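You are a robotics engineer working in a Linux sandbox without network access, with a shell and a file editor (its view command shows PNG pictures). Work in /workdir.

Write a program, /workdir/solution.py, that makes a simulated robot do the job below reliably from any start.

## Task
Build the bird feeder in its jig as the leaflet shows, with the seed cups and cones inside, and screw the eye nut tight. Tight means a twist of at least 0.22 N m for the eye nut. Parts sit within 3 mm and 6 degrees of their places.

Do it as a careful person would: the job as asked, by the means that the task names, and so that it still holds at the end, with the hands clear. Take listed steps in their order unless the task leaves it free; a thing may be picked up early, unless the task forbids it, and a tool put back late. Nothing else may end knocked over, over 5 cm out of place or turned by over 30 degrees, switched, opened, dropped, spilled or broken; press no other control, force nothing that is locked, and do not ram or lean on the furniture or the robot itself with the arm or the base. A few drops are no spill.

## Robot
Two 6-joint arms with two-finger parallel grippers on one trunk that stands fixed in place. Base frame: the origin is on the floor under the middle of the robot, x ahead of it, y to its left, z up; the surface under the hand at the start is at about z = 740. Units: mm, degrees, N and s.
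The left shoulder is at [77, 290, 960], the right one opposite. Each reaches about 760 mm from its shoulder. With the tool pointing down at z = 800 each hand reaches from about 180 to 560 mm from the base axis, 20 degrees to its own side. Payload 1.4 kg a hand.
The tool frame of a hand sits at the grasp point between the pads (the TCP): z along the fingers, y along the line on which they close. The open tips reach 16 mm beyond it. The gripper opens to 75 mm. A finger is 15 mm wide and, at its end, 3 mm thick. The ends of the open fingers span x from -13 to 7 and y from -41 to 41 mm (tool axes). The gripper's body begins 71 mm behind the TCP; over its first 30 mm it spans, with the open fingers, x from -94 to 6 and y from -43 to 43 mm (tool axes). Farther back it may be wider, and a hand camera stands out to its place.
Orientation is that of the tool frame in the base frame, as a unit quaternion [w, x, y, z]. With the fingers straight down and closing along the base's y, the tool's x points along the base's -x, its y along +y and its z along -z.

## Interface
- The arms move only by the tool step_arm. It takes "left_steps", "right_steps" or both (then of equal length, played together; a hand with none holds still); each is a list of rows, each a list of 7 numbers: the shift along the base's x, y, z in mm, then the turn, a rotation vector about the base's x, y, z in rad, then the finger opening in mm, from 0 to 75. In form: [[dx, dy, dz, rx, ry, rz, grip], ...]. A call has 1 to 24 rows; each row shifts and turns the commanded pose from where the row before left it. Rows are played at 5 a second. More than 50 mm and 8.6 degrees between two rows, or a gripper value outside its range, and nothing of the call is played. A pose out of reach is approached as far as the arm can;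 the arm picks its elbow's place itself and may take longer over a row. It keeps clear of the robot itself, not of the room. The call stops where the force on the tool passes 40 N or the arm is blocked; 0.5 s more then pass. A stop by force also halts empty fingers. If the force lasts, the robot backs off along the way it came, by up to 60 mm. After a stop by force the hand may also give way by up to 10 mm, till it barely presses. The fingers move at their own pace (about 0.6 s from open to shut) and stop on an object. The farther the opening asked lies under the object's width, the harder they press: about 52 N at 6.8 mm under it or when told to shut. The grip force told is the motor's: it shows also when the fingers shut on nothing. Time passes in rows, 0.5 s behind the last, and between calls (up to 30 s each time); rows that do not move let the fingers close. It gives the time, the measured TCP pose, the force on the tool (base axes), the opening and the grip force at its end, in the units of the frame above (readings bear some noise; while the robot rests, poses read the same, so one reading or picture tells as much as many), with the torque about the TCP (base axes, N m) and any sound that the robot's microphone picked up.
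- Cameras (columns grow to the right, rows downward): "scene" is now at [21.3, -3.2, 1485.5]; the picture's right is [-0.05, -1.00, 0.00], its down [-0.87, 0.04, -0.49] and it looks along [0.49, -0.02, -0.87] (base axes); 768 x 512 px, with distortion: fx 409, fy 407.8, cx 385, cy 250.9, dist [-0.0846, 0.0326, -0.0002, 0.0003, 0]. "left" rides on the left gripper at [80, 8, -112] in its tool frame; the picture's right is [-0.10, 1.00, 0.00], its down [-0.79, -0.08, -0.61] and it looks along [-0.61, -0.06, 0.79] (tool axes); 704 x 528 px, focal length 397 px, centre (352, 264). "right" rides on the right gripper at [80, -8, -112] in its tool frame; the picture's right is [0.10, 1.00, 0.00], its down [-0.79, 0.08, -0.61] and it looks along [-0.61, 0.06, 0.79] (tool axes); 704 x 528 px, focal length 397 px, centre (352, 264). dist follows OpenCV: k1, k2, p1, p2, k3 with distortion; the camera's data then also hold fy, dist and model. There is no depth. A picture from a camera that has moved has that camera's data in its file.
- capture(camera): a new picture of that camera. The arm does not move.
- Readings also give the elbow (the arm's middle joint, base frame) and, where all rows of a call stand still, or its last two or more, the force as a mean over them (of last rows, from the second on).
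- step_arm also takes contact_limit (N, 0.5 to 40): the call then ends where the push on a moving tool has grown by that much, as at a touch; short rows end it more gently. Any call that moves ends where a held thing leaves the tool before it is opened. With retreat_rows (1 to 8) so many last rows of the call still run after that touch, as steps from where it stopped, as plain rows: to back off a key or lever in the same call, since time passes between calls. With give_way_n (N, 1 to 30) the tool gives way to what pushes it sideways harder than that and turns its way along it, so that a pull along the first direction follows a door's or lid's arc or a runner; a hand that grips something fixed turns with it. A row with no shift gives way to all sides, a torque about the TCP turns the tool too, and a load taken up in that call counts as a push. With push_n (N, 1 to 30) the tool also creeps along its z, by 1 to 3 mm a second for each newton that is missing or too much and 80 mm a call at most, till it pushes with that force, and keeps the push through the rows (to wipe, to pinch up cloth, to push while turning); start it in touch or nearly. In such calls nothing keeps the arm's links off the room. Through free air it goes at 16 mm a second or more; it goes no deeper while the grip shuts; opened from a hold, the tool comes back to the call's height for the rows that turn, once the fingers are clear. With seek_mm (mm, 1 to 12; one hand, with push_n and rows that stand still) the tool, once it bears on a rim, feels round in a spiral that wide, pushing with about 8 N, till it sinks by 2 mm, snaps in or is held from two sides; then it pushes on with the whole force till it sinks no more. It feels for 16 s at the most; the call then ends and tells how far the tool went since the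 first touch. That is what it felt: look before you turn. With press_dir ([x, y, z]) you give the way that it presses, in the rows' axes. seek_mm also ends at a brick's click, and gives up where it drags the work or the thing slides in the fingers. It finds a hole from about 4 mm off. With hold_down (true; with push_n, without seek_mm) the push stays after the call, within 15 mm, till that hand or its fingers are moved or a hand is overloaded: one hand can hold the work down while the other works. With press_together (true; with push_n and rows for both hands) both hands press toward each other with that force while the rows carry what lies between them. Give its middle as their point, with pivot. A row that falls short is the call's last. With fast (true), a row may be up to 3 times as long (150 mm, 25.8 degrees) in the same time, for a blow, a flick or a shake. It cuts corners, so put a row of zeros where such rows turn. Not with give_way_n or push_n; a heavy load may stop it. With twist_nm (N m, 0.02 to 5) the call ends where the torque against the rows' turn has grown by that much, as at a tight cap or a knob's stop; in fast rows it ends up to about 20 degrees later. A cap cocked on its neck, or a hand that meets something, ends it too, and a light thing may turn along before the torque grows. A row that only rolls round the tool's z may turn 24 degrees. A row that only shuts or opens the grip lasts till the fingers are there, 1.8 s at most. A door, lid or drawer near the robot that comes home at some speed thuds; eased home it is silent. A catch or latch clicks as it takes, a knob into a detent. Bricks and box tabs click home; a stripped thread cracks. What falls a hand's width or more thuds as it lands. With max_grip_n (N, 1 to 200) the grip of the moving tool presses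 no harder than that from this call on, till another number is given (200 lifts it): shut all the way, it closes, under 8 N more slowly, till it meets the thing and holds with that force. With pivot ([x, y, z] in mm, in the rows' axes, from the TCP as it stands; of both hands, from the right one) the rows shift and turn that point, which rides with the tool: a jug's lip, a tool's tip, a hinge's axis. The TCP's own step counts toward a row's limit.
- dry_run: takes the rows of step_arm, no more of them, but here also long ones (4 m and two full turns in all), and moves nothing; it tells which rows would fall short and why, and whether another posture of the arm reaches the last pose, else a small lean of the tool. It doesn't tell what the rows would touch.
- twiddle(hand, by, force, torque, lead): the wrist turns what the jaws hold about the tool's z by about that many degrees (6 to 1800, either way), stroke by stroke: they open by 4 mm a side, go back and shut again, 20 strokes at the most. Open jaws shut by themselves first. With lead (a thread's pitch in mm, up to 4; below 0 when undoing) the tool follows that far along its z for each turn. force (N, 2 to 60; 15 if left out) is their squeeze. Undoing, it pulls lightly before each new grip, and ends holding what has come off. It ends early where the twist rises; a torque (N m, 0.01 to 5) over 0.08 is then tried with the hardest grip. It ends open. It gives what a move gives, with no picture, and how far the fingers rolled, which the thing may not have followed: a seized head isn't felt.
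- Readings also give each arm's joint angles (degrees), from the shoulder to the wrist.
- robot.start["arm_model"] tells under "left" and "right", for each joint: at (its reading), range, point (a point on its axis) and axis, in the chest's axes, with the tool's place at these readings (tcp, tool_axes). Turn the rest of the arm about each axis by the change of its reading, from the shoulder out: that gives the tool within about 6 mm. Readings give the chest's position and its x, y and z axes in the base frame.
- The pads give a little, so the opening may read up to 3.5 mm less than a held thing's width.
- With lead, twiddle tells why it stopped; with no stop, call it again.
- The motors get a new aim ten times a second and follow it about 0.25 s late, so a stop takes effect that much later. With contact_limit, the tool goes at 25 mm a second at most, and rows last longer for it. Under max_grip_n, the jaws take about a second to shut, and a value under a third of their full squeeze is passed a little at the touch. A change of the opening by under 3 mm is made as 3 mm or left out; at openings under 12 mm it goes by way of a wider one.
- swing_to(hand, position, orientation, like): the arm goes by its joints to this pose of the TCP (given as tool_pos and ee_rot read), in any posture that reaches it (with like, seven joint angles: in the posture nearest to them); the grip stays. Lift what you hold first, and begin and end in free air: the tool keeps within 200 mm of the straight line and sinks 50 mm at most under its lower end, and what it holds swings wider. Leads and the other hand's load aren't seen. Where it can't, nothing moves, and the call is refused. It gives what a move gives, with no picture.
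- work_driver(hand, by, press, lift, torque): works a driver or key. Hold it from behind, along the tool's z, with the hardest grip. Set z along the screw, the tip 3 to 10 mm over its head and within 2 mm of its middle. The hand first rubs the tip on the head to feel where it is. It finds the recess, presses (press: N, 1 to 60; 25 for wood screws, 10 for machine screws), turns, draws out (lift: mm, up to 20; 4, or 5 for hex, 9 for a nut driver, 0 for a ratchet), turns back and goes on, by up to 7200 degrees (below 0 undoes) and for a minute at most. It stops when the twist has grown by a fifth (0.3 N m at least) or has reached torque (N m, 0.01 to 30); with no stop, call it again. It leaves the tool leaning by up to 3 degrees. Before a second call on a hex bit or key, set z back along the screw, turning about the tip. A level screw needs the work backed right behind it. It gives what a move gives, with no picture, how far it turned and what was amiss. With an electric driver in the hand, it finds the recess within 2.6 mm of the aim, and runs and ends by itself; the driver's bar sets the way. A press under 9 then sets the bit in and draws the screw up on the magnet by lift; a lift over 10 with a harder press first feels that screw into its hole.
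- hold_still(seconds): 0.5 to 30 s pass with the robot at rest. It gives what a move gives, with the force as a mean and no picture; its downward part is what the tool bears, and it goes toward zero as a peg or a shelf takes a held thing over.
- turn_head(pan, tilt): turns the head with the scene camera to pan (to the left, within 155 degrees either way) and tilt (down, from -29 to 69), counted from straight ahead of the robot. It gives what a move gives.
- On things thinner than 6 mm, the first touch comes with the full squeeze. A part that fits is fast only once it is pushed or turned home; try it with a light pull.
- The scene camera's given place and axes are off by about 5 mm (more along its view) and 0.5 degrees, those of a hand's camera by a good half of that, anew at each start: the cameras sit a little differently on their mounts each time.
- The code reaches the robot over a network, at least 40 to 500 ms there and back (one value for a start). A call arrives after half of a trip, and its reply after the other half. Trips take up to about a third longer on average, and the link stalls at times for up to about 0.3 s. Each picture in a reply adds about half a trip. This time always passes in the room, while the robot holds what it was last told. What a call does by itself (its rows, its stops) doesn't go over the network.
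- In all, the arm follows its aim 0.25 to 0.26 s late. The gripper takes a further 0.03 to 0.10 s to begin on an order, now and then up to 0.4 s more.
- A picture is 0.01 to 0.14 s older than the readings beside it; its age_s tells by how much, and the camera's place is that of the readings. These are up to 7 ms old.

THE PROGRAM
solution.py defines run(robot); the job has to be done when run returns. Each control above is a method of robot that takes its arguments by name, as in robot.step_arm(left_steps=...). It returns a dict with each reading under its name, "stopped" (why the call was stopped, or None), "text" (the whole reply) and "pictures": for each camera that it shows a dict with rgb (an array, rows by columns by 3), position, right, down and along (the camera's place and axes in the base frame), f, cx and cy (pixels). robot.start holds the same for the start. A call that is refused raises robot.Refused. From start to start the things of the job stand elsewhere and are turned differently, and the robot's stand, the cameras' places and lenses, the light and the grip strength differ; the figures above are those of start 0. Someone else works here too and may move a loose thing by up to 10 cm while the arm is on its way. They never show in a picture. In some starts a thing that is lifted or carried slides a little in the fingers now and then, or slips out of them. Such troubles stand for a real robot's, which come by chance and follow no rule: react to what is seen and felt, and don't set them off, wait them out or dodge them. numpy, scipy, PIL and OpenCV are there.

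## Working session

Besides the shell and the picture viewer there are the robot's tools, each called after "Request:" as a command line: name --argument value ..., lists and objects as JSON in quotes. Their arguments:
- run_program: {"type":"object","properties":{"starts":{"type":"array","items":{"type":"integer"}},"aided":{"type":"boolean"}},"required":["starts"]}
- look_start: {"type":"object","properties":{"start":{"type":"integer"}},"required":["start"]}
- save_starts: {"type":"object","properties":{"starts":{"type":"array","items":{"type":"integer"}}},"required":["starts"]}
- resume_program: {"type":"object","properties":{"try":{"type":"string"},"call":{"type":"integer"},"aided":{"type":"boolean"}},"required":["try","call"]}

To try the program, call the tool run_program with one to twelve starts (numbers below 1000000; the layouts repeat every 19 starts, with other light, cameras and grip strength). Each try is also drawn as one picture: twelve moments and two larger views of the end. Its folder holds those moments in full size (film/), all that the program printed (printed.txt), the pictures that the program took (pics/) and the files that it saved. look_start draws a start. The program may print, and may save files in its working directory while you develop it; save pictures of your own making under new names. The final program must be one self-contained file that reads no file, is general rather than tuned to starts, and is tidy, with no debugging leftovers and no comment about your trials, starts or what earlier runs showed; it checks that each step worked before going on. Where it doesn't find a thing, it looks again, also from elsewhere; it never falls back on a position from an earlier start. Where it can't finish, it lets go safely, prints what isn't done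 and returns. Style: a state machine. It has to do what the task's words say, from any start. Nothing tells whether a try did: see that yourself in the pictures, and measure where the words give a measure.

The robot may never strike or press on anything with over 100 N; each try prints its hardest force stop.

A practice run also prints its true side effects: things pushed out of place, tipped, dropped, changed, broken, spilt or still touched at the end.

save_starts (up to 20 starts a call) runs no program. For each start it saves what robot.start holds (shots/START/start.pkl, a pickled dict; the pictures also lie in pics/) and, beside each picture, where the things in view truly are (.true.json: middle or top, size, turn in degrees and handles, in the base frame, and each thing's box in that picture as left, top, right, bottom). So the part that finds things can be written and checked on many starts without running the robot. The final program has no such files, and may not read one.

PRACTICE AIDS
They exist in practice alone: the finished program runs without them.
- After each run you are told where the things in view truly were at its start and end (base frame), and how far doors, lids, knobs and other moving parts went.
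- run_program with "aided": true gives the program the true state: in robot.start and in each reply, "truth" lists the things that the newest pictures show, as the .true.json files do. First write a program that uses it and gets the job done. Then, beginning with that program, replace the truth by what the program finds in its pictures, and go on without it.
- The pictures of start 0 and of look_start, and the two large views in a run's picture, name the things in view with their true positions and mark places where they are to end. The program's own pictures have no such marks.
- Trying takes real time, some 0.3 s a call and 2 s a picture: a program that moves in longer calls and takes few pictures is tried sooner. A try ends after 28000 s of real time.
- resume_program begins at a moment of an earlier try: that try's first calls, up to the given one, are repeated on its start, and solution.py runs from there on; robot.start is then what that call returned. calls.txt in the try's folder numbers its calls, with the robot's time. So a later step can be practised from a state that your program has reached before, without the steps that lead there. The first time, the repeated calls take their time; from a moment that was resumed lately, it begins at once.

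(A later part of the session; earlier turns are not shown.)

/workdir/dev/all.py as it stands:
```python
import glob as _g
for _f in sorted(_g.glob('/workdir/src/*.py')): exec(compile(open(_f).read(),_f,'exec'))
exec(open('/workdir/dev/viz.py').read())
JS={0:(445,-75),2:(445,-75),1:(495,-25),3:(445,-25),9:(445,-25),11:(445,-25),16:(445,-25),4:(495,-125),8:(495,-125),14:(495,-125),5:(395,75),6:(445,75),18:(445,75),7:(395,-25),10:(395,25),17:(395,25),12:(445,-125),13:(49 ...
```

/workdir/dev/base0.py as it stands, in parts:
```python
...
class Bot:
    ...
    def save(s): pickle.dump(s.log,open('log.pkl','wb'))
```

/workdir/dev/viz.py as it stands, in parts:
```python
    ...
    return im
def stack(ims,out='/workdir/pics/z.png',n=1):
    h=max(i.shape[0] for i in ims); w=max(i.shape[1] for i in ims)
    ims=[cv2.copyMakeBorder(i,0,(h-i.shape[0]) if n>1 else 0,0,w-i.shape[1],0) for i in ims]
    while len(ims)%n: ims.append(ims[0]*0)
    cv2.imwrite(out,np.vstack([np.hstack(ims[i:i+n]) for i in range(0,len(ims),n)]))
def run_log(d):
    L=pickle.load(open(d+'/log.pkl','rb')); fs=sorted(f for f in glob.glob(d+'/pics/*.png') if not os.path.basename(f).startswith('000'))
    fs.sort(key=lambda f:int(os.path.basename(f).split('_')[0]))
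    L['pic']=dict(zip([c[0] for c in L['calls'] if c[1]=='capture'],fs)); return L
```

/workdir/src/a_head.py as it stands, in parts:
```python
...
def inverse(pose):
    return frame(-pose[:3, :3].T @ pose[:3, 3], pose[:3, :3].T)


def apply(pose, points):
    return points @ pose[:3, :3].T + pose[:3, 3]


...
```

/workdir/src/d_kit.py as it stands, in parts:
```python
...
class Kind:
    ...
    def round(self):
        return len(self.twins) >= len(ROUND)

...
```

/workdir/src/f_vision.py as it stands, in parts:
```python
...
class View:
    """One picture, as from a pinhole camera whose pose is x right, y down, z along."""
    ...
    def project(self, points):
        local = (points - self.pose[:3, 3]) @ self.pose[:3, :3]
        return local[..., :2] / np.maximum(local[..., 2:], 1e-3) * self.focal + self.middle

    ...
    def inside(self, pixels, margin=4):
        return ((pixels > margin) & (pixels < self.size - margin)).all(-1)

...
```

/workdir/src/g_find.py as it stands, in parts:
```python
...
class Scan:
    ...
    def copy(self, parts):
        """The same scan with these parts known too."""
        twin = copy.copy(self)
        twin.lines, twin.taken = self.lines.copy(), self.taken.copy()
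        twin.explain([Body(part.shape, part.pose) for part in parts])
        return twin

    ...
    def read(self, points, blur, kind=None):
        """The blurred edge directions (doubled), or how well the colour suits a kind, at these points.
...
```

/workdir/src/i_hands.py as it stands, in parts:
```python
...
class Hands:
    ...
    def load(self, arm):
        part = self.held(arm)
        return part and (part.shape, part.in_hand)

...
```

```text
   -- fit cone [-184  -64    1] for 7 call 123 cost 1.4 left g [ 0.2 -0.8 25.2] z [ 0.2  0.3 -0.9] [-0.  -0.3 -1. ] stop 0 sl 21  0s
      look l#127 d3.6/0.4 r#128 d2.0/0.4 | [ 1.   2.3  1.1  0.8 -0.8  0.3] s0.51
      look l#130 d1.3/0.3 r#131 d1.0/0.1 | [ 0.3  0.8  0.8  0.8 -0.2  0.3] s0.49
   hover [  1.6   0.9 -17.9] tilt [-0.1 -0.1  0. ] F [-1.5  0.8 -1.3]
   down  [ 0.1  0.8 -9.6] tilt [-0.3 -0.1 -0. ] F [-2.6  0.3 -1. ]
      look l#134 d0.3/0.4 r#135 d0.7/0.1 | [-0.  -0.7  0.3  0.4 -0.1 -0.1] s0.49
   seen  [ 0.2  0.2 -9.9] tilt [-0.7 -0.3  0.1] F [-2.6  0.3 -1. ]
   push 0 [ 0.7 -1.1 -1. ] tilt [ 0.9  0.2 -0. ] F [2.  0.  2.4]
   home  [ 0.3  0.4 -0.1] tilt [0.3 0.  0. ] F [-2.3  0.5  5.2]
      look l#141 d0.6/0.4 r#142 d0.7/0.1 | [-0.  -0.2 -0.4  0.5 -0.1  0. ] s0.56
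   END   [ 0.2 -0.5 -0.2] tilt [-0.1 -0.2  0. ] F [-0.6  0.2 -1. ]
Put in: cone.
   == take eye nut [-137 -426  -21] for 19 call 143 cost 13.8 right g [-5.4 -9.3  9.2] z [ 0.5  0.3 -0.8] [ 0.9 -0.5 -0.2] stop 0 sl 1  1s
      look r#145 d1.7/0.2 | [ 2.8 -3.  -0.8 -1.  -2.3  2.4] s0.53
      look r#148 d1.7/0.2 | [ 0.9  0.2 -7.9  5.7  9.8 -0.3] s0.54
Trouble: no way was found to take the eye nut.
      look l#157 d1.3/0.2
      look l#159 d0.7/0.2
      look r#161 d0.8/0.2
      look r#163 d1.0/0.2
   survey [(' beam', 4.8, 59, -381, -12, 5), ('board', 4.3, 40, 383, -22, 2), ('pacer', 3.7, -86, -286, -24, 0), ('e nut', 2.2, -133, -428, -30, 89)] missing [] 0s
Trouble: no way was found to take the eye nut.
      look l#170 d0.9/0.2
      look l#172 d0.4/0.2
      look r#174 d0.6/0.1
      look r#176 d0.8/0.2
   survey [(' beam', 4.8, 59, -381, -12, 5), ('board', 4.3, 40, 383, -22, 2), ('pacer', 3.7, -86, -286, -24, 0), ('e nut', 2.2, -133, -428, -30, 89)] missing [] 0s
Trouble: no way was found to take the eye nut.
Not done: put in the eye nut; tighten the eye nut.
wall 592 {'step_arm': 445, 'capture': 79} cpu 50 MB 232

start 128: the program ran to its end; ended at 438 s after 207 calls; force stops 0; side effects: none; picture: runs/026_start128/film.png
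truly, at the start (base frame, mm): feeder gable middle [535.0, -275.0, 811.0], turned 0.0 degrees; feeder gable middle [535.0, -325.0, 811.0], turned 0.0 degrees; side rail middle [535.0, -380.0, 771.0], turned 0.0 degrees; side rail middle [535.0, -430.0, 771.0], turned 0.0 degrees; ridge beam middle [574.0, -534.0, 760.0], turned 43.0 degrees; roof slat middle [535.0, 17.0, 759.0], turned 0.0 degrees; roof slat middle [535.0, 77.0, 759.0], turned 0.0 degrees; roof slat middle [535.0, 137.0, 759.0], turned 0.0 degrees; roof slat middle [535.0, 197.0, 759.0], turned 0.0 degrees; ridge board middle [307.0, 243.0, 751.0], turned 90.0 degrees; perch middle [368.0, 17.0, 761.0], turned -90.0 degrees; perch middle [368.0, 59.0, 761.0], turned -90.0 degrees; perch middle [368.0, 101.0, 761.0], turned -90.0 degrees; perch middle [368.0, 143.0, 761.0], turned -90.0 degrees; seed cup middle [424.0, 335.0, 760.0], turned -57.0 degrees; seeded cone middle [354.0, -111.0, 775.0], turned 39.0 degrees
truly, at the end (base frame, mm): feeder gable middle [535.0, -275.0, 811.0], turned 0.0 degrees; feeder gable middle [535.0, -325.0, 811.0], turned 0.0 degrees; side rail middle [535.0, -380.0, 771.0], turned 0.0 degrees; side rail middle [535.0, -430.0, 771.0], turned 0.0 degrees; ridge beam middle [574.0, -534.0, 760.0], turned 43.0 degrees; roof slat middle [535.0, 17.0, 759.0], turned 0.0 degrees; roof slat middle [535.0, 77.0, 759.0], turned 0.0 degrees; roof slat middle [535.0, 137.0, 759.0], turned 0.0 degrees; roof slat middle [535.0, 197.0, 759.0], turned 0.0 degrees; ridge board middle [307.0, 243.0, 751.0], turned 90.0 degrees; perch middle [368.0, 17.0, 761.0], turned -90.0 degrees; perch middle [368.0, 59.0, 761.0], turned -90.0 degrees; perch middle [368.0, 101.0, 761.0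], turned -90.0 degrees; perch middle [368.0, 143.0, 761.0], turned -90.0 degrees; seed cup middle [463.0, -125.0, 782.0], turned -57.0 degrees; seeded cone middle [496.0, -169.0, 805.0], turned -95.0 degrees
    look r#156 d2.8/0.3 | [ 0.9  1.   1.3 -0.3 -0.   0.1] s0.52
   -- fit cone [-101 -466   -8] for 7 call 156 cost 1.5 right g [-0.9 -0.7 25.1] z [ 0.1  0.1 -1. ] [ 0.1 -0.1 -1. ] stop 0 sl 11  0s
      look r#161 d2.1/0.1 | [0.2 2.5 0.3 0.5 0.4 0.1] s0.51
      look r#163 d1.3/0.1 | [ 1.   0.8 -0.3  0.5  0.6 -0.1] s0.49
   hover [  1.3   0.6 -18.5] tilt [-0.3  0.4 -0.1] F [-3.1 -2.  -0.3]
   down  [ 1.9  0.5 -7.5] tilt [-0.5  0.2  0.1] F [-0.3  0.  -0.9]
      look r#166 d2.3/0.2 | [0.7 1.7 0.2 0.2 0.5 0.1] s0.49
   seen  [ 1.1  2.2 -7.8] tilt [-0.7  0.8  0.1] F [-0.3  0.  -0.9]
   push 0 [ 1.4 -0.1  0.6] tilt [-0.3  0.   0. ] F [0.1 3.6 5.2]
   home  [2.2 0.6 1.4] tilt [-0.2  0.4  0.2] F [-0.9 -0.7  2.8]
      look r#172 d2.2/0.3 | [ 2.  -0.1  1.2 -0.2  0.3 -0. ] s0.56
   END   [-0.2 -0.1  0.1] tilt [-0.   0.3  0. ] F [-0.4  0.3 -1.4]
Put in: cone.
   == take eye nut [-160 -371  -16] for 19 call 173 cost 9.7 right g [ 0.  11.   6.7] z [-0.3 -0.1 -1. ] [ 0.5  0.9 -0. ] stop 0 sl 7  0s
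      look r#175 d1.5/0.5 | [ 1.  -0.5 -0.   0.3 -0.2  6.9] s0.68
   == take eye nut [-160 -371  -16] for 19 call 175 cost 7.7 right g [ -0.  -11.    6.7] z [-0.1 -0.2 -1. ] [0.5 0.9 0. ] stop 0 sl 7  1s
      look r#178 d0.9/0.3 | [ 0.2  0.3 -0.  -0.1  0.2  0.2] s0.60
      look r#180 d0.5/0.1 | [ 0.  -0.   0.   0.   0.  -0.1] s0.59
   shut [-1.  -0.2 -1.   0.3 -0.5 -0.2] 20.0 21 [-1.2  1.3  0.6]
      look r#184 d1.6/0.2 | [ 1.5 -0.7  1.1 -0.4  0.2  0.2] s0.65
   -- fit eye nut [-157 -372   16] for 19 call 184 cost 5.2 right g [0.  9.4 4.9] z [-0.2 -0.2 -1. ] [ 0.5  0.9 -0. ] stop 0 sl 7  0s
      look r#188 d2.2/0.0 l#189 d1.5/0.3 | [ 1.8  0.2 -0.8 -0.  -0.1 -0.2] s0.71
      look r#191 d2.5/0.2 l#192 d0.7/0.1 | [ 1.6  0.7 -1.3  0.1  0.1  0.2] s0.70
   hover [ 0.3 -0.  -5.6] tilt [ 0.1  0.5 -0. ] F [ 0.6  0.  -1.8]
   down  [-0.   0.2 -0.8] tilt [-0.1 -0.3 -0.2] F [ 1.  -0.7  0.5]
      look r#195 d1.5/0.4 l#196 d0.9/0.2 | [ 0.4  1.3 -0.6 -0.4  0.4  0.3] s0.69
   seen  [-0.4  1.5 -0.2] tilt [ 0.3  0.  -0.5] F [ 1.  -0.7  0.5]
   home  [ 0.7 -0.5  0. ] tilt [-0.1 -0.3 -0. ] F [-2.3  0.8  5.5]
      look r#201 d1.7/0.3 l#202 d0.7/0.1 | [ 0.8  1.4 -1.1 -0.4  1.  -0.2] s0.70
   END   [-0.3  0.8  0. ] tilt [0.3 0.4 0. ] F [ 1.4  0.5 -0.5]
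Put in: eye nut.
   -- <lambda> eye nut [  0   0 142] for 19 call 203 cost 5.2 right g [0.  9.4 4.9] z [-0.2 -0.2 -1. ] [ 0.5  0.9 -0. ] stop 0 sl 7  0s
Not done: tighten the eye nut.
wall 740 {'step_arm': 540, 'capture': 101} cpu 59 MB 234

start 129: the program ran to its end; ended at 975 s after 383 calls; force stops 1, the hardest at 40 N; side effects: none; picture: runs/026_start129/film.png
truly, at the start (base frame, mm): feeder gable middle [535.0, -225.0, 811.0], turned 0.0 degrees; feeder gable middle [535.0, -275.0, 811.0], turned 0.0 degrees; side rail middle [535.0, -330.0, 771.0], turned 0.0 degrees; side rail middle [535.0, -380.0, 771.0], turned 0.0 degrees; ridge beam middle [535.0, -433.0, 770.0], turned 0.0 degrees; roof slat middle [535.0, 67.0, 759.0], turned 0.0 degrees; roof slat middle [535.0, 127.0, 759.0], turned 0.0 degrees; roof slat middle [535.0, 187.0, 759.0], turned 0.0 degrees; roof slat middle [535.0, 247.0, 759.0], turned 0.0 degrees; ridge board middle [535.0, 307.0, 764.0], turned 0.0 degrees; perch middle [367.0, 67.0, 761.0], turned -90.0 degrees; perch middle [367.0, 109.0, 761.0], turned -90.0 degrees; perch middle [368.0, 151.0, 761.0], turned -90.0 degrees; perch middle [368.0, 193.0, 761.0], turned -90.0 degrees; seed cup middle [369.0, 364.0, 755.0], turned 1.0 degrees; seeded cone middle [605.0, 7.0, 775.0], turned 7.0 degrees
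truly, at the end (base frame, mm): feeder gable middle [536.0, -223.0, 811.0], turned 0.0 degrees; feeder gable middle [536.0, -273.0, 811.0], turned 0.0 degrees; side rail middle [536.0, -328.0, 771.0], turned 0.0 degrees; side rail middle [536.0, -378.0, 771.0], turned 0.0 degrees; ridge beam middle [536.0, -431.0, 770.0], turned 0.0 degrees; roof slat middle [536.0, 69.0, 759.0], turned 0.0 degrees; roof slat middle [536.0, 129.0, 759.0], turned 0.0 degrees; roof slat middle [536.0, 189.0, 759.0], turned 0.0 degrees; roof slat middle [536.0, 249.0, 759.0], turned 0.0 degrees; ridge board middle [536.0, 309.0, 764.0], turned 0.0 degrees; perch middle [369.0, 68.0, 761.0], turned -90.0 degrees; perch middle [368.0, 110.0, 761.0], turned -90.0 degrees; perch middle [368.0, 152.0, 761.0], turned -90.0 degrees; perch middle [368.0, 194.0, 761.0], turned -90.0 degrees; seed cup middle [465.0, -73.0, 782.0], turned 7.0 degrees; seeded cone middle [497.0, -28.0, 805.0], turned 121.0 degrees
-0.1] tilt [-0.  -0.2 -0.3] F [1.7 2.7 4.4]
   home  [1.1 0.8 1.4] tilt [-0.1  0.3 -0.2] F [-2.7 -3.1  2.4]
      look r#328 d2.2/0.1 | [ 0.8 -0.9  0.7  0.1  0.3 -0. ] s0.59
   END   [-0.3 -0.2  0.1] tilt [-0.2  0.3  0. ] F [ 0.2 -1.1 -1. ]
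Put in: cone.
   == take eye nut [ -24 -453  -26] for 19 call 329 cost 8.5 right g [ 0.  10.2 11. ] z [ 0.2 -0.4 -0.9] [ 0.7 -0.7 -0.3] stop 0 sl 6  1s
      look r#331 d2.0/0.2 | [-0.7 -1.9 -1.5  5.9  2.3  0.5] s0.65
      look r#335 d1.2/0.3 | [ 0.1 -0.7 -1.6  4.2 -5.  -1. ] s0.48
   == take eye nut [ -25 -455  -26] for 19 call 337 cost 9.5 right g [ 0.  10.2 11. ] z [ 0.2 -0.5 -0.8] [ 0.7 -0.7 -0.3] stop 0 sl 6  0s
      look r#340 d0.7/0.3 | [-1.2  2.  -0.2 -0.2 -0.2 -2.1] s0.42
      look r#342 d1.9/0.1 | [ 2.2 -6.5 -3.8  7.4 -5.7  2.7] s0.47
   shut [-1.8  4.9  0.9 -1.1 -0.4  0.9] 18.6 21 [0.9 0.4 1.6]
      look r#349 d0.9/0.2 | [ 0.5  0.4  0.2  0.   0.2 -0. ] s0.39
Trouble: the eye nut is not seen where it should be.
   -- fit eye nut [  -8 -467    2] for 19 call 350 cost 5.2 right g [-0.1 11.5 12.8] z [ 0.3 -0.5 -0.8] [ 0.7 -0.7 -0.3] stop 0 sl 6  0s
      look r#353 d1.3/0.4 | [ -0.8   2.5   5.4  -5.4  -4.5 -21.7] s0.73
   -- fit eye nut [  8   2 176] for 19 call 353 cost 3.9 right g [-3.2  8.1  9.4] z [ 0.6 -0.7 -0.4] [-0.1  0.9 -0.4] stop 0 sl 11  0s
      look r#357 d1.5/0.1 l#358 d2.2/0.1 | [ 0.3 -1.5  1.  -0.1  0.4  0.3] s0.69
      look r#360 d3.0/0.5 l#361 d0.4/0.1 | [ 1.3 -2.1  1.4  0.4 -0.1 -0.2] s0.71
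   hover [-10.4  -2.3  -9.8] tilt [-0.4  0.2  2.5] F [ 2.6 -4.6  3. ]
   down  [-7.  -1.  -5.8] tilt [-1.  -0.6  1.2] F [ 0.6 -4.8  5.3]
      look r#365 d1.2/0.2 l#366 d0.4/0.1 | [ 0.3  0.1  0.8 -0.5 -0.1 -0.5] s0.70
   hover [-0.2 -0.3 -2. ] tilt [1.6 0.1 0.1] F [-0.9 -0.2 -0.4]
   rub   [0.3 0.1 0.8] tilt [ 1.2 -0.6 -0.3] F [ 1.5 -1.2  1.2]
   down  [0.3 0.7 0.5] tilt [ 0.5 -0.4 -0.3] F [-1.9 -0.4 -0.3]
      look r#371 d0.8/0.2 l#372 d0.4/0.1 | [ 0.8 -0.4  0.7  0.3  0.1  0.3] s0.70
   seen  [-0.6  0.3 -0.2] tilt [ 0.2 -0.3 -0.6] F [-1.9 -0.4 -0.3]
   home  [0.7 0.4 2.8] tilt [ 0.7 -0.2 -0.3] F [-5.1 -0.6  2.3]
      look r#377 d0.8/0.3 l#378 d0.5/0.1 | [ 0.9 -0.2  1.4  1.   0.1 -0.9] s0.74
   END   [-0.2  0.3 -0. ] tilt [-0.3 -0.2  0. ] F [-3.4  0.9  0.2]
Put in: eye nut.
   -- <lambda> eye nut [  0   0 142] for 19 call 379 cost 3.9 right g [-3.2  8.1  9.4] z [ 0.6 -0.7 -0.4] [-0.1  0.9 -0.4] stop 0 sl 10  0s
Not done: tighten the eye nut.
wall 1540 {'step_arm': 1180, 'capture': 152} cpu 176 MB 255

start 134: the program ran to its end; ended at 485 s after 226 calls; force stops 0; side effects: none; picture: runs/026_start134/film.png
truly, at the start (base frame, mm): feeder gable middle [535.0, -175.0, 811.0], turned 0.0 degrees; feeder gable middle [535.0, -225.0, 811.0], turned 0.0 degrees; side rail middle [535.0, -280.0, 771.0], turned 0.0 degrees; side rail middle [535.0, -330.0, 771.0], turned 0.0 degrees; ridge beam middle [535.0, -383.0, 770.0], turned 0.0 degrees; roof slat middle [535.0, 117.0, 759.0], turned 0.0 degrees; roof slat middle [535.0, 177.0, 759.0], turned 0.0 degrees; roof slat middle [535.0, 237.0, 759.0], turned 0.0 degrees; roof slat middle [535.0, 297.0, 759.0], turned 0.0 degrees; ridge board middle [476.0, 427.0, 752.0], turned -146.0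 degrees; perch middle [367.0, 117.0, 761.0], turned -90.0 degrees; perch middle [367.0, 159.0, 761.0], turned -90.0 degrees; perch middle [367.0, 201.0, 761.0], turned -90.0 degrees; perch middle [367.0, 243.0, 761.0], turned -90.0 degrees; seed cup middle [372.0, -22.0, 768.0], turned -47.0 degrees; seeded cone middle [341.0, 52.0, 775.0], turned 55.0 degrees
truly, at the end (base frame, mm): feeder gable middle [535.0, -175.0, 811.0], turned 0.0 degrees; feeder gable middle [535.0, -225.0, 811.0], turned 0.0 degrees; side rail middle [535.0, -280.0, 771.0], turned 0.0 degrees; side rail middle [535.0, -330.0, 771.0], turned 0.0 degrees; ridge beam middle [535.0, -383.0, 770.0], turned 0.0 degrees; roof slat middle [535.0, 117.0, 759.0], turned 0.0 degrees; roof slat middle [535.0, 177.0, 759.0], turned 0.0 degrees; roof slat middle [535.0, 237.0, 759.0], turned 0.0 degrees; roof slat middle [535.0, 297.0, 759.0], turned 0.0 degrees; ridge board middle [476.0, 427.0, 752.0], turned -146.0 degrees; perch middle [368.0, 117.0, 761.0], turned -90.0 degrees; perch middle [368.0, 159.0, 761.0], turned -90.0 degrees; perch middle [368.0, 201.0, 761.0], turned -90.0 degrees; perch middle [368.0, 243.0, 761.0], turned -90.0 degrees; seed cup middle [528.0, -26.0, 782.0], turned -72.0 degrees; seeded cone middle [496.0, -70.0, 805.0], turned -32.0 degrees
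t [ 0.1 -0.8 -0.2  0.1 -0.1  0.1] 34.7 37 [-0.8  2.9 -0.2]
      look l#167 d0.8/0.2 | [ 0.1  0.3 -0.6  0.2  0.1 -0.1] s0.54
   -- fit cone [ -66 -189    0] for 7 call 167 cost 2.0 left g [-0.3 -5.5 23. ] z [ 0.7 -0.3 -0.6] [ 0.6 -0.5 -0.6] stop 0 sl 56  0s
      look l#170 d2.5/0.4 r#171 d0.2/0.3 | [ 1.2  3.1  1.2  0.1 -0.1  0.4] s0.45
      look l#174 d0.5/0.1 r#175 d0.1/0.1 | [-0.5  0.4 -0.3 -0.   0.1  0. ] s0.46
   hover [ -0.3  -1.1 -19.9] tilt [ 0.2 -0.1 -0.1] F [ 1.4 -1.1  0.4]
   down  [  0.2   0.6 -10.6] tilt [ 0.1 -0.2 -0.1] F [ 1.6 -2.5 -0.7]
      look l#178 d0.5/0.1 r#179 d0.1/0.1 | [-0.1 -0.5  0.1  0.  -0.  -0.1] s0.47
   seen  [  0.3   0.2 -10.7] tilt [ 0.1 -0.2 -0.1] F [ 1.6 -2.5 -0.7]
   push 0 [-1.  -0.3 -0.9] tilt [ 0.2 -0.5 -0.2] F [-2.   2.3  1.9]
   home  [-0.9 -0.2  0.2] tilt [ 0.2 -0.3 -0.2] F [-2.  -0.5  3.9]
      look l#185 d1.1/0.1 r#186 d0.8/0.1 | [-0.9  0.6 -1.   0.5  0.8  0. ] s0.45
   END   [-0.5  0.1  0.3] tilt [-0.   0.3 -0. ] F [ 2.9 -1.1 -0.9]
Put in: cone.
   == take eye nut [  26 -444  -23] for 19 call 187 cost 7.6 right g [ 0.  11.   6.7] z [-0.1 -0.1 -1. ] [ 1.   0.3 -0. ] stop 0 sl 13  0s
      look r#189 d0.8/0.2 | [ 1.1 -0.5 -0.4  2.1  0.2 -1.5] s0.60
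      look r#193 d1.0/0.3 | [ 1.8 -1.1 -2.   2.4 -1.7  2.1] s0.73
      look r#195 d1.5/0.3 | [-0.   0.2 -0.9  0.6 -1.4 -0.1] s0.72
   shut [-0.1  1.  -0.1 -0.1  0.1 -0.1] 20.1 21 [-0.3 -0.2  0. ]
      look r#202 d1.0/0.1 | [-1.7  0.5 -0.1 -0.   0.8  0.5] s0.71
   -- fit eye nut [  27 -445    6] for 19 call 202 cost 4.4 right g [ 0.5 10.7  6.3] z [-0. -0. -1.] [ 1.   0.2 -0. ] stop 0 sl 17  0s
      look r#207 d1.4/0.2 l#208 d0.5/0.1 | [ 1.6 -0.6  0.5 -0.4 -0.  -0.4] s0.72
      look r#210 d0.9/0.3 l#211 d0.3/0.1 | [ 0.   0.5  0.7  0.1 -0.3 -0. ] s0.70
   hover [ 0.3 -0.1 -4.3] tilt [ 0.4  0.5 -0. ] F [ 1.5  1.4 -1.9]
   down  [ 0.1 -0.8  0.5] tilt [-0.   0.2 -0.3] F [1.9 1.2 1.1]
      look r#214 d0.9/0.1 l#215 d0.6/0.1 | [0.2 1.  0.6 0.1 0.  0.1] s0.71
   seen  [-0.1  0.1 -0.1] tilt [-0.2  0.2 -0.4] F [1.9 1.2 1.1]
   home  [-0.2 -0.6  0.7] tilt [ 0.   0.2 -0.2] F [-1.7  0.2  1.4]
      look r#220 d0.9/0.1 l#221 d0.4/0.1 | [-0.   0.3 -0.1 -0.1  0.  -0.5] s0.76
   END   [-0.1  0.  -0.1] tilt [-0.1  0.3  0. ] F [ 1.2  0.6 -1. ]
Put in: eye nut.
   -- <lambda> eye nut [  0   0 142] for 19 call 222 cost 4.4 right g [ 0.5 10.7  6.3] z [-0. -0. -1.] [ 1.   0.2 -0. ] stop 0 sl 17  0s
Not done: tighten the eye nut.
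wall 760 {'step_arm': 581, 'capture': 120} cpu 39 MB 229

start 135: the program ran to its end; ended at 456 s after 237 calls; force stops 0; side effects: none; picture: runs/026_start135/film.png
truly, at the start (base frame, mm): feeder gable middle [485.0, -225.0, 811.0], turned 0.0 degrees; feeder gable middle [485.0, -275.0, 811.0], turned 0.0 degrees; side rail middle [485.0, -330.0, 771.0], turned 0.0 degrees; side rail middle [485.0, -380.0, 771.0], turned 0.0 degrees; ridge beam middle [485.0, -433.0, 770.0], turned 0.0 degrees; roof slat middle [485.0, 67.0, 759.0], turned 0.0 degrees; roof slat middle [485.0, 127.0, 759.0], turned 0.0 degrees; roof slat middle [485.0, 187.0, 759.0], turned 0.0 degrees; roof slat middle [485.0, 247.0, 759.0], turned 0.0 degrees; ridge board middle [484.0, 363.0, 757.0], turned 133.0 degrees; perch middle [318.0, 67.0, 761.0], turned -90.0 degrees; perch middle [318.0, 109.0, 761.0], turned -90.0 degrees; perch middle [318.0, 151.0, 761.0], turned -90.0 degrees; perch middle [318.0, 193.0, 761.0], turned -90.0 degrees; seed cup middle [356.0, 376.0, 755.0], turned 179.0 degrees; seeded cone middle [263.0, 8.0, 775.0], turned -99.0 degrees
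truly, at the end (base frame, mm): feeder gable middle [485.0, -225.0, 811.0], turned 0.0 degrees; feeder gable middle [485.0, -275.0, 811.0], turned 0.0 degrees; side rail middle [485.0, -330.0, 771.0], turned 0.0 degrees; side rail middle [485.0, -380.0, 771.0], turned 0.0 degrees; ridge beam middle [485.0, -433.0, 770.0], turned 0.0 degrees; roof slat middle [485.0, 67.0, 759.0], turned 0.0 degrees; roof slat middle [485.0, 127.0, 759.0], turned 0.0 degrees; roof slat middle [485.0, 187.0, 759.0], turned 0.0 degrees; roof slat middle [485.0, 247.0, 759.0], turned 0.0 degrees; ridge board middle [484.0, 363.0, 757.0], turned 133.0 degrees; perch middle [318.0, 67.0, 761.0], turned -90.0 degrees; perch middle [318.0, 109.0, 761.0], turned -90.0 degrees; perch middle [318.0, 151.0, 761.0], turned -90.0 degrees; perch middle [318.0, 193.0, 761.0], turned -90.0 degrees; seed cup middle [413.0, -76.0, 782.0], turned -36.0 degrees; seeded cone middle [445.0, -30.0, 805.0], turned 61.0 degrees
2.  -2.1  0.3]
   home  [-0.8 -0.3  0.3] tilt [ 0.1 -0.3 -0.2] F [-1.5 -1.   3.5]
      look r#179 d1.0/0.3 l#180 d0.3/0.1 | [-0.4  0.3  0.1 -0.1 -0.5 -0. ] s0.56
   END   [-0.5 -0.5  0. ] tilt [-0.2 -0.4 -0. ] F [ 0.5  0.1 -1.3]
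Put in: cone.
   == take eye nut [  34 -425  -27] for 19 call 181 cost 20.7 right g [ 0.   8.2 -0.3] z [ 0.4 -0.2 -0.9] [-0.  -0.4 -0.9] stop 0 sl 23 RELAY 2s
      look r#184 d1.0/0.0 | [-1.8  1.2 -0.1  0.1  0.2  0.9] s0.76
      look r#187 d1.5/0.1 | [ 0.4 -0.2  0.1 -0.1 -0.1  0.4] s0.72
      look r#189 d1.0/0.1 | [-0.  -0.1  0.1 -0.1 -0.1  0.3] s0.69
   shut [ 0.5  2.  -0.6 -0.   0.1 -0.1] 19.6 21 [-0.9  1.8  2. ]
      look r#194 d0.4/0.1 | [ 0.5 -1.   0.6 -0.6 -0.6 -0. ] s0.67
   -- set_down eye nut [  32 -426    6] for 19 call 194 cost 13.7 right g [-0.2  8.2  2.1] z [ 0.4 -0.2 -0.9] [-0.2 -0.4 -0.9] stop 0 sl 10 RELAY 2s
      look r#196 d0.7/0.1 | [-0.4  0.3  0.2  0.5  0.  -0.1] s0.65
      look r#198 d1.3/0.1 | [-1.5  0.  -0.2  0.7 -0.4 -0. ] s0.64
      look r#204 d1.1/0.2 | [-2.5  0.4  0.1  0.3  0.2  0.6] s0.70
   == take eye nut [-152 -326  -16] for 19 call 205 cost 7.1 right g [ 0.  10.9  8.6] z [ 0.2  0.4 -0.9] [ 1.   0.  -0.2] stop 0 sl 26  0s
      look r#208 d0.5/0.3 | [ 0.2 -0.  -0.1  0.4  0.2  0.1] s0.75
      look r#210 d0.8/0.1 | [-0.  -0.1 -0.1  0.4  0.4  0.2] s0.68
   shut [ 0.6  0.4 -0.   0.3 -0.1 -0.2] 19.6 21 [ 0.4 -1.5  4. ]
      look r#214 d0.5/0.2 | [-2.3 -3.  -0.6  0.2  0.3  0. ] s0.56
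   -- fit eye nut [-152 -329   17] for 19 call 214 cost 3.6 right g [ 0.3 10.3  5.1] z [ 0.2  0.4 -0.9] [ 1.   0.  -0.2] stop 0 sl 26  0s
      look r#218 d0.4/0.1 l#219 d1.2/0.2 | [ 1.6  0.   0.6 -0.7  0.4  0.1] s0.61
      look r#221 d0.4/0.0 l#222 d0.5/0.1 | [-0.5  0.1  0.2 -0.2 -0.4 -0. ] s0.60
   hover [ 0.4 -0.5 -5.6] tilt [ 0.3  0.2 -0. ] F [ 0.5  0.1 -1.6]
   down  [0.5 0.6 0.3] tilt [-0.2  0.2 -0.2] F [-0.4  1.  -1. ]
      look r#225 d0.2/0.3 l#226 d0.5/0.1 | [ 0.5 -0.5  0.2  0.2  0.1 -0.3] s0.58
   seen  [0.  0.1 0.1] tilt [-0.4  0.4  0.1] F [-0.4  1.  -1. ]
   home  [-0.1  0.7  1.5] tilt [-0.2  0.2  0. ] F [ 0.5 -0.6  4.2]
      look r#231 d0.8/0.1 l#232 d0.5/0.1 | [-0.2 -0.8  0.5  0.1  0.6 -0.7] s0.60
   END   [0.1 0.2 0.3] tilt [-0.4  0.7  0. ] F [ 1.7  0.5 -1.7]
Put in: eye nut.
   -- <lambda> eye nut [  0   0 142] for 19 call 233 cost 3.6 right g [ 0.3 10.3  5.1] z [ 0.2  0.4 -0.9] [ 1.   0.  -0.2] stop 0 sl 26  0s
Not done: tighten the eye nut.
wall 784 {'step_arm': 604, 'capture': 106} cpu 47 MB 271
```

```bash
cd /workdir; cat dev/sm.sh; for n in 118 120 122 123 124 126 127 128 129 134 135; do echo "#### $n"; grep "Trouble\|stopped\|heard\|OUT OF\|BLOCK\|RELAY\|HANDOVER\|set_down" runs/026_start$n/printed.txt | cut -c1-130; done
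```

```text
#!/bin/bash
# short view of a run's log
grep -E "==|--|Trouble|END|pressed|DEV|heard|stopped|REACH|Error|tight\.|built|Not done|^wall" $1/printed.txt | sed -E 's/ +/ /g; s/ g \[[^]]*\]//; s/ F \[.*//; s/stopped in row.*hand\)://' | cut -c1-${2:-150} | uniq
#### 118
#### 120
   -- set_down seed cup [-38  -1 125] for 5 call 72 cost 5.5 left g [ 1.4  2.6 30.8] z [ 0.8 -0.2 -0.6] [-0.2 -0.7 -0.7] stop 0 sl
   -- set_down cone [ 0 45 44] for 7 call 154 cost 4.3 left g [-2.  -4.  23.2] z [ 0.  -0.6 -0.8] [-0.1 -0.5 -0.9] stop 0 sl 44 RE
#### 122
   == take seed cup [-12 496 -38] for 4 call 24 cost 7.2 left g [-2.8  0.  30.2] z [ 0.3 -0.2 -0.9] [ 0.2 -0.3 -0.9] stop 0 sl 50 
   -- set_down seed cup [-10 493  -8] for 4 call 35 cost 7.8 left g [-3.2 -1.9 29.9] z [ 0.3 -0.2 -0.9] [ 0.1 -0.3 -0.9] stop 0 sl
#### 123
   -- set_down eye nut [-122 -335   24] for 19 call 159 cost 13.3 right g [-0.7 11.   8.3] z [ 0.3 -0.3 -0.9] [-0.1  0.4 -0.9] sto
#### 124
   == take eye nut [-156 -469  -22] for 19 call 151 cost 15.9 right g [ -0.  -10.4   3.5] z [-0.1  0.1 -1. ] [-0.  -0.1 -1. ] stop
   -- set_down eye nut [-153 -472    8] for 19 call 163 cost 12.8 right g [-0.8 14.2  4.3] z [-0.1  0.1 -1. ] [-0.   0.2 -1. ] sto
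#### 126
Trouble: the seed cup did not go in.
   -- set_down seed cup [25 34 39] for 4 call 127 cost 8.1 left g [-1.7  2.9 41.5] z [-0.2 -0.8 -0.5] [-0.  -0.8 -0.5] stop 0 sl 5
Trouble: the cone is not seen where it should be.
#### 127
Trouble: no way was found to take the eye nut.
Trouble: no way was found to take the eye nut.
Trouble: no way was found to take the eye nut.
#### 128
   == take seed cup [-122  334  -29] for 4 call 24 cost 8.3 left g [-3.4  0.  29.1] z [ 0.2 -0.6 -0.8] [ 0.3 -0.6 -0.8] stop 0 sl 
   -- set_down seed cup [-122  332    2] for 4 call 35 cost 7.7 left g [-0.1  4.2 29. ] z [ 0.2 -0.6 -0.8] [ 0.3 -0.5 -0.8] stop 0
#### 129
   == take seed cup [-126  456  -23] for 4 call 26 cost 14.3 left g [ 7.4  0.  31.2] z [-0.   0.5 -0.8] [ 0.4 -0.7 -0.5] stop 0 sl
   -- set_down seed cup [-124  455    9] for 4 call 36 cost 8.3 left g [-7.4  0.  31.4] z [ 0.   0.5 -0.9] [ 0.2 -0.8 -0.5] stop 0
   -- set_down seed cup [ 38 -23 162] for 4 call 63 cost 1.3 right g [ 0.2 -0.   2.3] z [ 0.3  0.3 -0.9] [ 0.1  0.1 -1. ] stop 0 s
   == take seed cup [ 28 485 -37] for 4 call 74 cost 8.1 left g [-1.9  0.  31. ] z [ 0.  0. -1.] [-0. -0. -1.] stop 0 sl 35 RELAY 
   -- set_down seed cup [ 26 486  -7] for 4 call 87 cost 8.0 left g [ 3.3  1.5 30.8] z [ 0.  0. -1.] [ 0. -0. -1.] stop 0 sl 42 RE
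   == take cone [-149 -237  -31] for 5 call 131 cost 2.0 right g [-1.3  0.  26. ] z [ 0. -0. -1.] [ 0.  0. -1.] stop 0 sl 47 BLOCK
   -- set_down cone [-147 -236    1] for 5 call 143 cost 2.5 right g [-0.5  1.5 26.5] z [ 0.1  0.  -1. ] [ 0. -0. -1.] stop 0 sl 4
   == take seed cup [-161 -343   12] for 5 call 154 cost 17.0 right g [-4.5  0.  15.3] z [-0.2 -0.5 -0.8] [ 0.4 -0.7 -0.6] stop 0 
   == take seed cup [-155 -341   11] for 5 call 156 cost 18.3 right g [ 4.5  0.  15.3] z [-0.  -0.6 -0.8] [ 0.4  0.7 -0.6] stop 0 
   -- set_down seed cup [-153 -340   40] for 5 call 165 cost 15.4 right g [-1.1  3.8 15.9] z [-0.1 -0.6 -0.8] [ 0.4  0.7 -0.6] sto
   == take cone [109  83 -31] for 6 call 212 cost 7.1 right g [ 4.9  0.  23.8] z [ 0.6  0.  -0.8] [ 0.5  0.5 -0.8] stop 0 sl 28 RE
   [255] stopped: stopped in row 7 (right hand): the force on the tool passed its limit at 40 N (the readings are from after the s
Trouble: stopped in row 7 (right hand): the force on the tool passed its limit at 40 N (the readings are from after the stop); the
   -- set_down cone [  2 -52  49] for 6 call 257 cost 9.0 right g [-2.3 -1.3 19.9] z [ 0.2  0.6 -0.8] [ 0.3  0.4 -0.9] stop 0 sl 3
Trouble: the eye nut is not seen where it should be.
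#### 134
Trouble: the cone is not seen where it should be.
Trouble: the cone is not seen where it should be.
   -- set_down cone [-156  -16    3] for 6 call 112 cost 3.7 right g [ 0.9 -2.1 25.3] z [ 0.1 -0.  -1. ] [ 0.2 -0.  -1. ] stop 0 s
#### 135
Trouble: the seed cup is not seen where it should be.
   == take eye nut [  34 -425  -27] for 19 call 181 cost 20.7 right g [ 0.   8.2 -0.3] z [ 0.4 -0.2 -0.9] [-0.  -0.4 -0.9] stop 0 
   -- set_down eye nut [  32 -426    6] for 19 call 194 cost 13.7 right g [-0.2  8.2  2.1] z [ 0.4 -0.2 -0.9] [-0.2 -0.4 -0.9] sto
```

```bash
cd /workdir && for n in 118 120 121 122 123 124 126 127 128 129 134 135; do echo -n "$n: "; grep -m1 "survey" runs/026_start$n/printed.txt | tr -d "' " | cut -c7-330; done; cat dev/t43.py
```

```text
118: [(board,4.7,97,401,-24,5),(pacer,4.1,31,-441,-33,1),(cone,3.8,-130,-8,-30,1),(beam,3.6,40,-358,-8,1),(dcup,3.1,-150,309,-29,1),(cone,2.6,-175,-101,-32,0),(enut,2.0,-142,-310,-16,104),(dcup,1.9,-174,484,-37,1)]missing[]7s
120: [(board,5.8,12,454,-29,17),(dcup,4.2,146,457,-38,2),(enut,4.1,63,-435,-25,106),(beam,4.0,39,-358,-7,1),(cone,3.7,115,-93,-30,1),(cone,2.9,-106,-189,-31,1),(pacer,2.7,-60,-437,-33,0),(dcup,3.2,-204,355,-37,3)]missing[]10s
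121: [(board,4.4,-64,474,-36,1),(beam,3.6,20,-405,-17,3),(pacer,3.4,-115,-257,-24,2),(dcup,3.2,-59,397,-30,2),(cone,3.1,-121,-82,-30,1),(enut,2.6,-115,-355,-30,0),(cone,2.3,-189,-391,-30,2)]missing[seedcup]20s
122: [(board,4.8,-59,392,-20,2),(pacer,4.6,-52,-403,-25,1),(dcup,4.0,-12,496,-38,2),(beam,3.6,81,-387,-18,1),(cone,2.9,-117,78,-30,1),(cone,3.1,-154,-83,-31,1),(enut,2.2,-148,-240,-17,105),(dcup,1.9,-75,508,-37,0)]missing[]8s
123: [(beam,5.3,12,-406,-23,91),(board,5.2,27,450,-17,165),(pacer,3.5,-85,-292,-24,0),(dcup,3.3,-132,100,-31,1),(dcup,3.0,-185,368,-29,1),(enut,2.8,-124,-335,-16,101),(cone,2.5,-102,-467,-39,0),(cone,2.4,-173,-247,-32,3)]missing[]8s
124: [(cone,4.7,-130,14,-31,1),(board,4.3,41,383,-23,4),(pacer,4.1,-163,-317,-24,4),(beam,4.0,40,-361,-8,12),(dcup,2.9,-28,498,-38,2),(cone,2.9,-133,-219,-30,2),(dcup,2.6,-152,468,-24,92),(enut,2.3,-156,-469,-22,100)]missing[]8s
126: [(dcup,6.0,82,473,-38,1),(board,5.5,-39,459,-34,4),(beam,3.9,40,-358,-8,1),(enut,3.9,-11,-435,-26,94),(pacer,3.0,-93,-401,-25,0),(dcup,2.5,-141,473,-39,1),(cone,2.0,-207,-207,-37,2),(cone,2.1,-213,42,-39,1)]missing[]9s
127: [(beam,4.8,59,-381,-12,5),(board,4.3,40,383,-22,2),(dcup,4.0,-20,471,-38,2),(pacer,3.7,-86,-286,-24,0),(cone,2.8,-147,-132,-31,1),(cone,2.6,-185,-64,-32,2),(dcup,2.4,-130,476,-37,1),(enut,2.2,-137,-426,-21,98)]missing[]8s
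128: [(board,4.1,-187,368,-33,14),(cone,3.7,-141,14,-29,2),(dcup,3.7,-122,334,-29,2),(beam,3.5,80,-409,-18,2),(pacer,3.3,-161,-276,-24,2),(dcup,3.1,-70,462,-38,3),(cone,2.6,-100,-469,-38,2),(enut,2.4,-160,-371,-16,104)]missing[]8s
129: [(cone,5.4,109,83,-31,2),(board,4.3,43,386,-25,11),(dcup,3.9,28,485,-37,2),(beam,3.8,40,-358,-8,1),(enut,3.8,-24,-453,-26,98),(cone,2.8,-149,-237,-31,1),(pacer,2.4,-92,-423,-28,89),(dcup,4.0,-126,456,-23,93)]missing[]10s
134: [(board,5.7,-19,452,-34,3),(pacer,5.4,-46,-392,-25,1),(dcup,4.5,-123,3,-29,1),(beam,3.6,41,-358,-8,1),(cone,3.3,-66,-187,-31,2),(enut,3.2,26,-444,-23,95),(dcup,3.0,-143,401,-30,1),(cone,2.7,-154,78,-28,3)]missing[]8s
135: [(board,5.8,40,437,-28,7),(beam,4.0,41,-358,-8,0),(pacer,3.0,-55,-406,-25,0),(enut,2.9,34,-425,-27,105),(cone,2.8,-183,83,-29,2),(cone,2.8,-161,-105,-30,1),(dcup,2.0,-174,461,-39,2),(dcup,3.7,-89,468,-23,92)]missing[]10s
# zooms on given calls: dir half scale cols n...
exec(open('/workdir/dev/all.py').read())
KINDS = {k.name: k for k in (PERCH, CUP, CONE, GABLE, RAIL, BEAM, SLAT, BOARD, BEAD, NUT)}
L=run_log(sys.argv[1]); half,s,cols=map(int,sys.argv[2:5]); ns=list(map(int,sys.argv[5:])); ims=[]
for k in L['looks']:
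    for n,cam,pose in k['views']:
        if n in ns:
            v=View(load(L['pic'][n])); v.pose=pose
            parts=[(Body(KINDS[name].shape,p),f) for name,p,f in k['parts']]
            bodies=[Body(BASE,k['kit']),Body(JIG_AND_RACKS,k['kit'])]+[p for p,_ in parts]+[Body(gripper(round(x[2]),False),x[1],traced=False) for x in k['arms'].values()]
            f=[p for p,f in parts if f]
            if half and f: c=v.project(apply(f[0].pose,f[0].shape.centre)).astype(int).clip(half,v.size-half); crop=(c[0]-half,c[1]-half,c[0]+half,c[1]+half)
            else: crop=None
            ims.append(overlay(v,bodies,s,crop,pitch=float(os.environ.get('PITCH',3)),label='%d %s'%(n,cam)))
stack(ims,n=cols)
```

```bash
cd /workdir && cat > dev/t57.py <<'E'
# where does a kit point show in the logged views: dir x y z first last
exec(open('/workdir/dev/all.py').read())
L=run_log(sys.argv[1]); P=np.array(list(map(float,sys.argv[2:5]))); a,b=map(int,sys.argv[5:7]); ims=[]
for k in L['looks']:
    for n,cam,pose in k['views']:
        if a<=n<=b:
            v=View(load(L['pic'][n])); v.pose=pose; px=v.project(apply(k['kit'],P)); print(n,cam,px.round(),(inverse(k['kit'])@pose)[:3,3].round())
            if v.inside(px,-30):
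                im=np.ascontiguousarray(v.rgb.copy()); cv2.circle(im,tuple(int(x) for x in px),40,(255,0,0),1); cv2.putText(im,str(n),(5,20),0,.7,(255,0,0),2); ims.append(im)
sc=[c[0] for c in L['calls'] if c[1]=='capture' and c[2]['camera']=='scene' and c[0]<=b][-1]; v=View(load(L['pic'][sc])); px=v.project(apply(k['kit'],P)); im=np.ascontiguousarray(v.rgb.copy()); cv2.circle(im,tuple(int(x) for x in px),25,(255,0,0),1); ims.append(cv2.resize(im,(704,528)))
from PIL import Image
while len(ims)%2: ims.append(ims[0]*0)
Image.fromarray(np.vstack([np.hstack(ims[i:i+2]) for i in range(0,len(ims),2)][:3])).save('/workdir/pics/z.png')
E
OMP_NUM_THREADS=1 python3 dev/t57.py runs/026_start121 -206 373 -18 10 45
```

```text
18 left [454. -22.] [-220.  282.  319.]
20 left [ 565. -546.] [-127.  284.  295.]
22 right [1185.  111.] [-224. -286.  327.]
24 right [1680. -195.] [-134. -291.  299.]
26 left [134.  88.] [-192.  446.  196.]
28 left [ 5677. -1714.] [-180.  156.  171.]
30 left [635. 142.] [-206.  281.  198.]
32 right [2283.  698.] [-205. -458.  197.]
34 right [534. 396.] [   2. -170.  210.]
36 right [544. 341.] [  75. -358.  183.]
38 left [  135. -1160.] [-146.  448.  172.]
40 right [723. 455.] [  47. -458.  180.]
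42 left [2069. -155.] [-126.  102.  212.]
44 right [3447. -903.] [ -77. -118.  179.]
```

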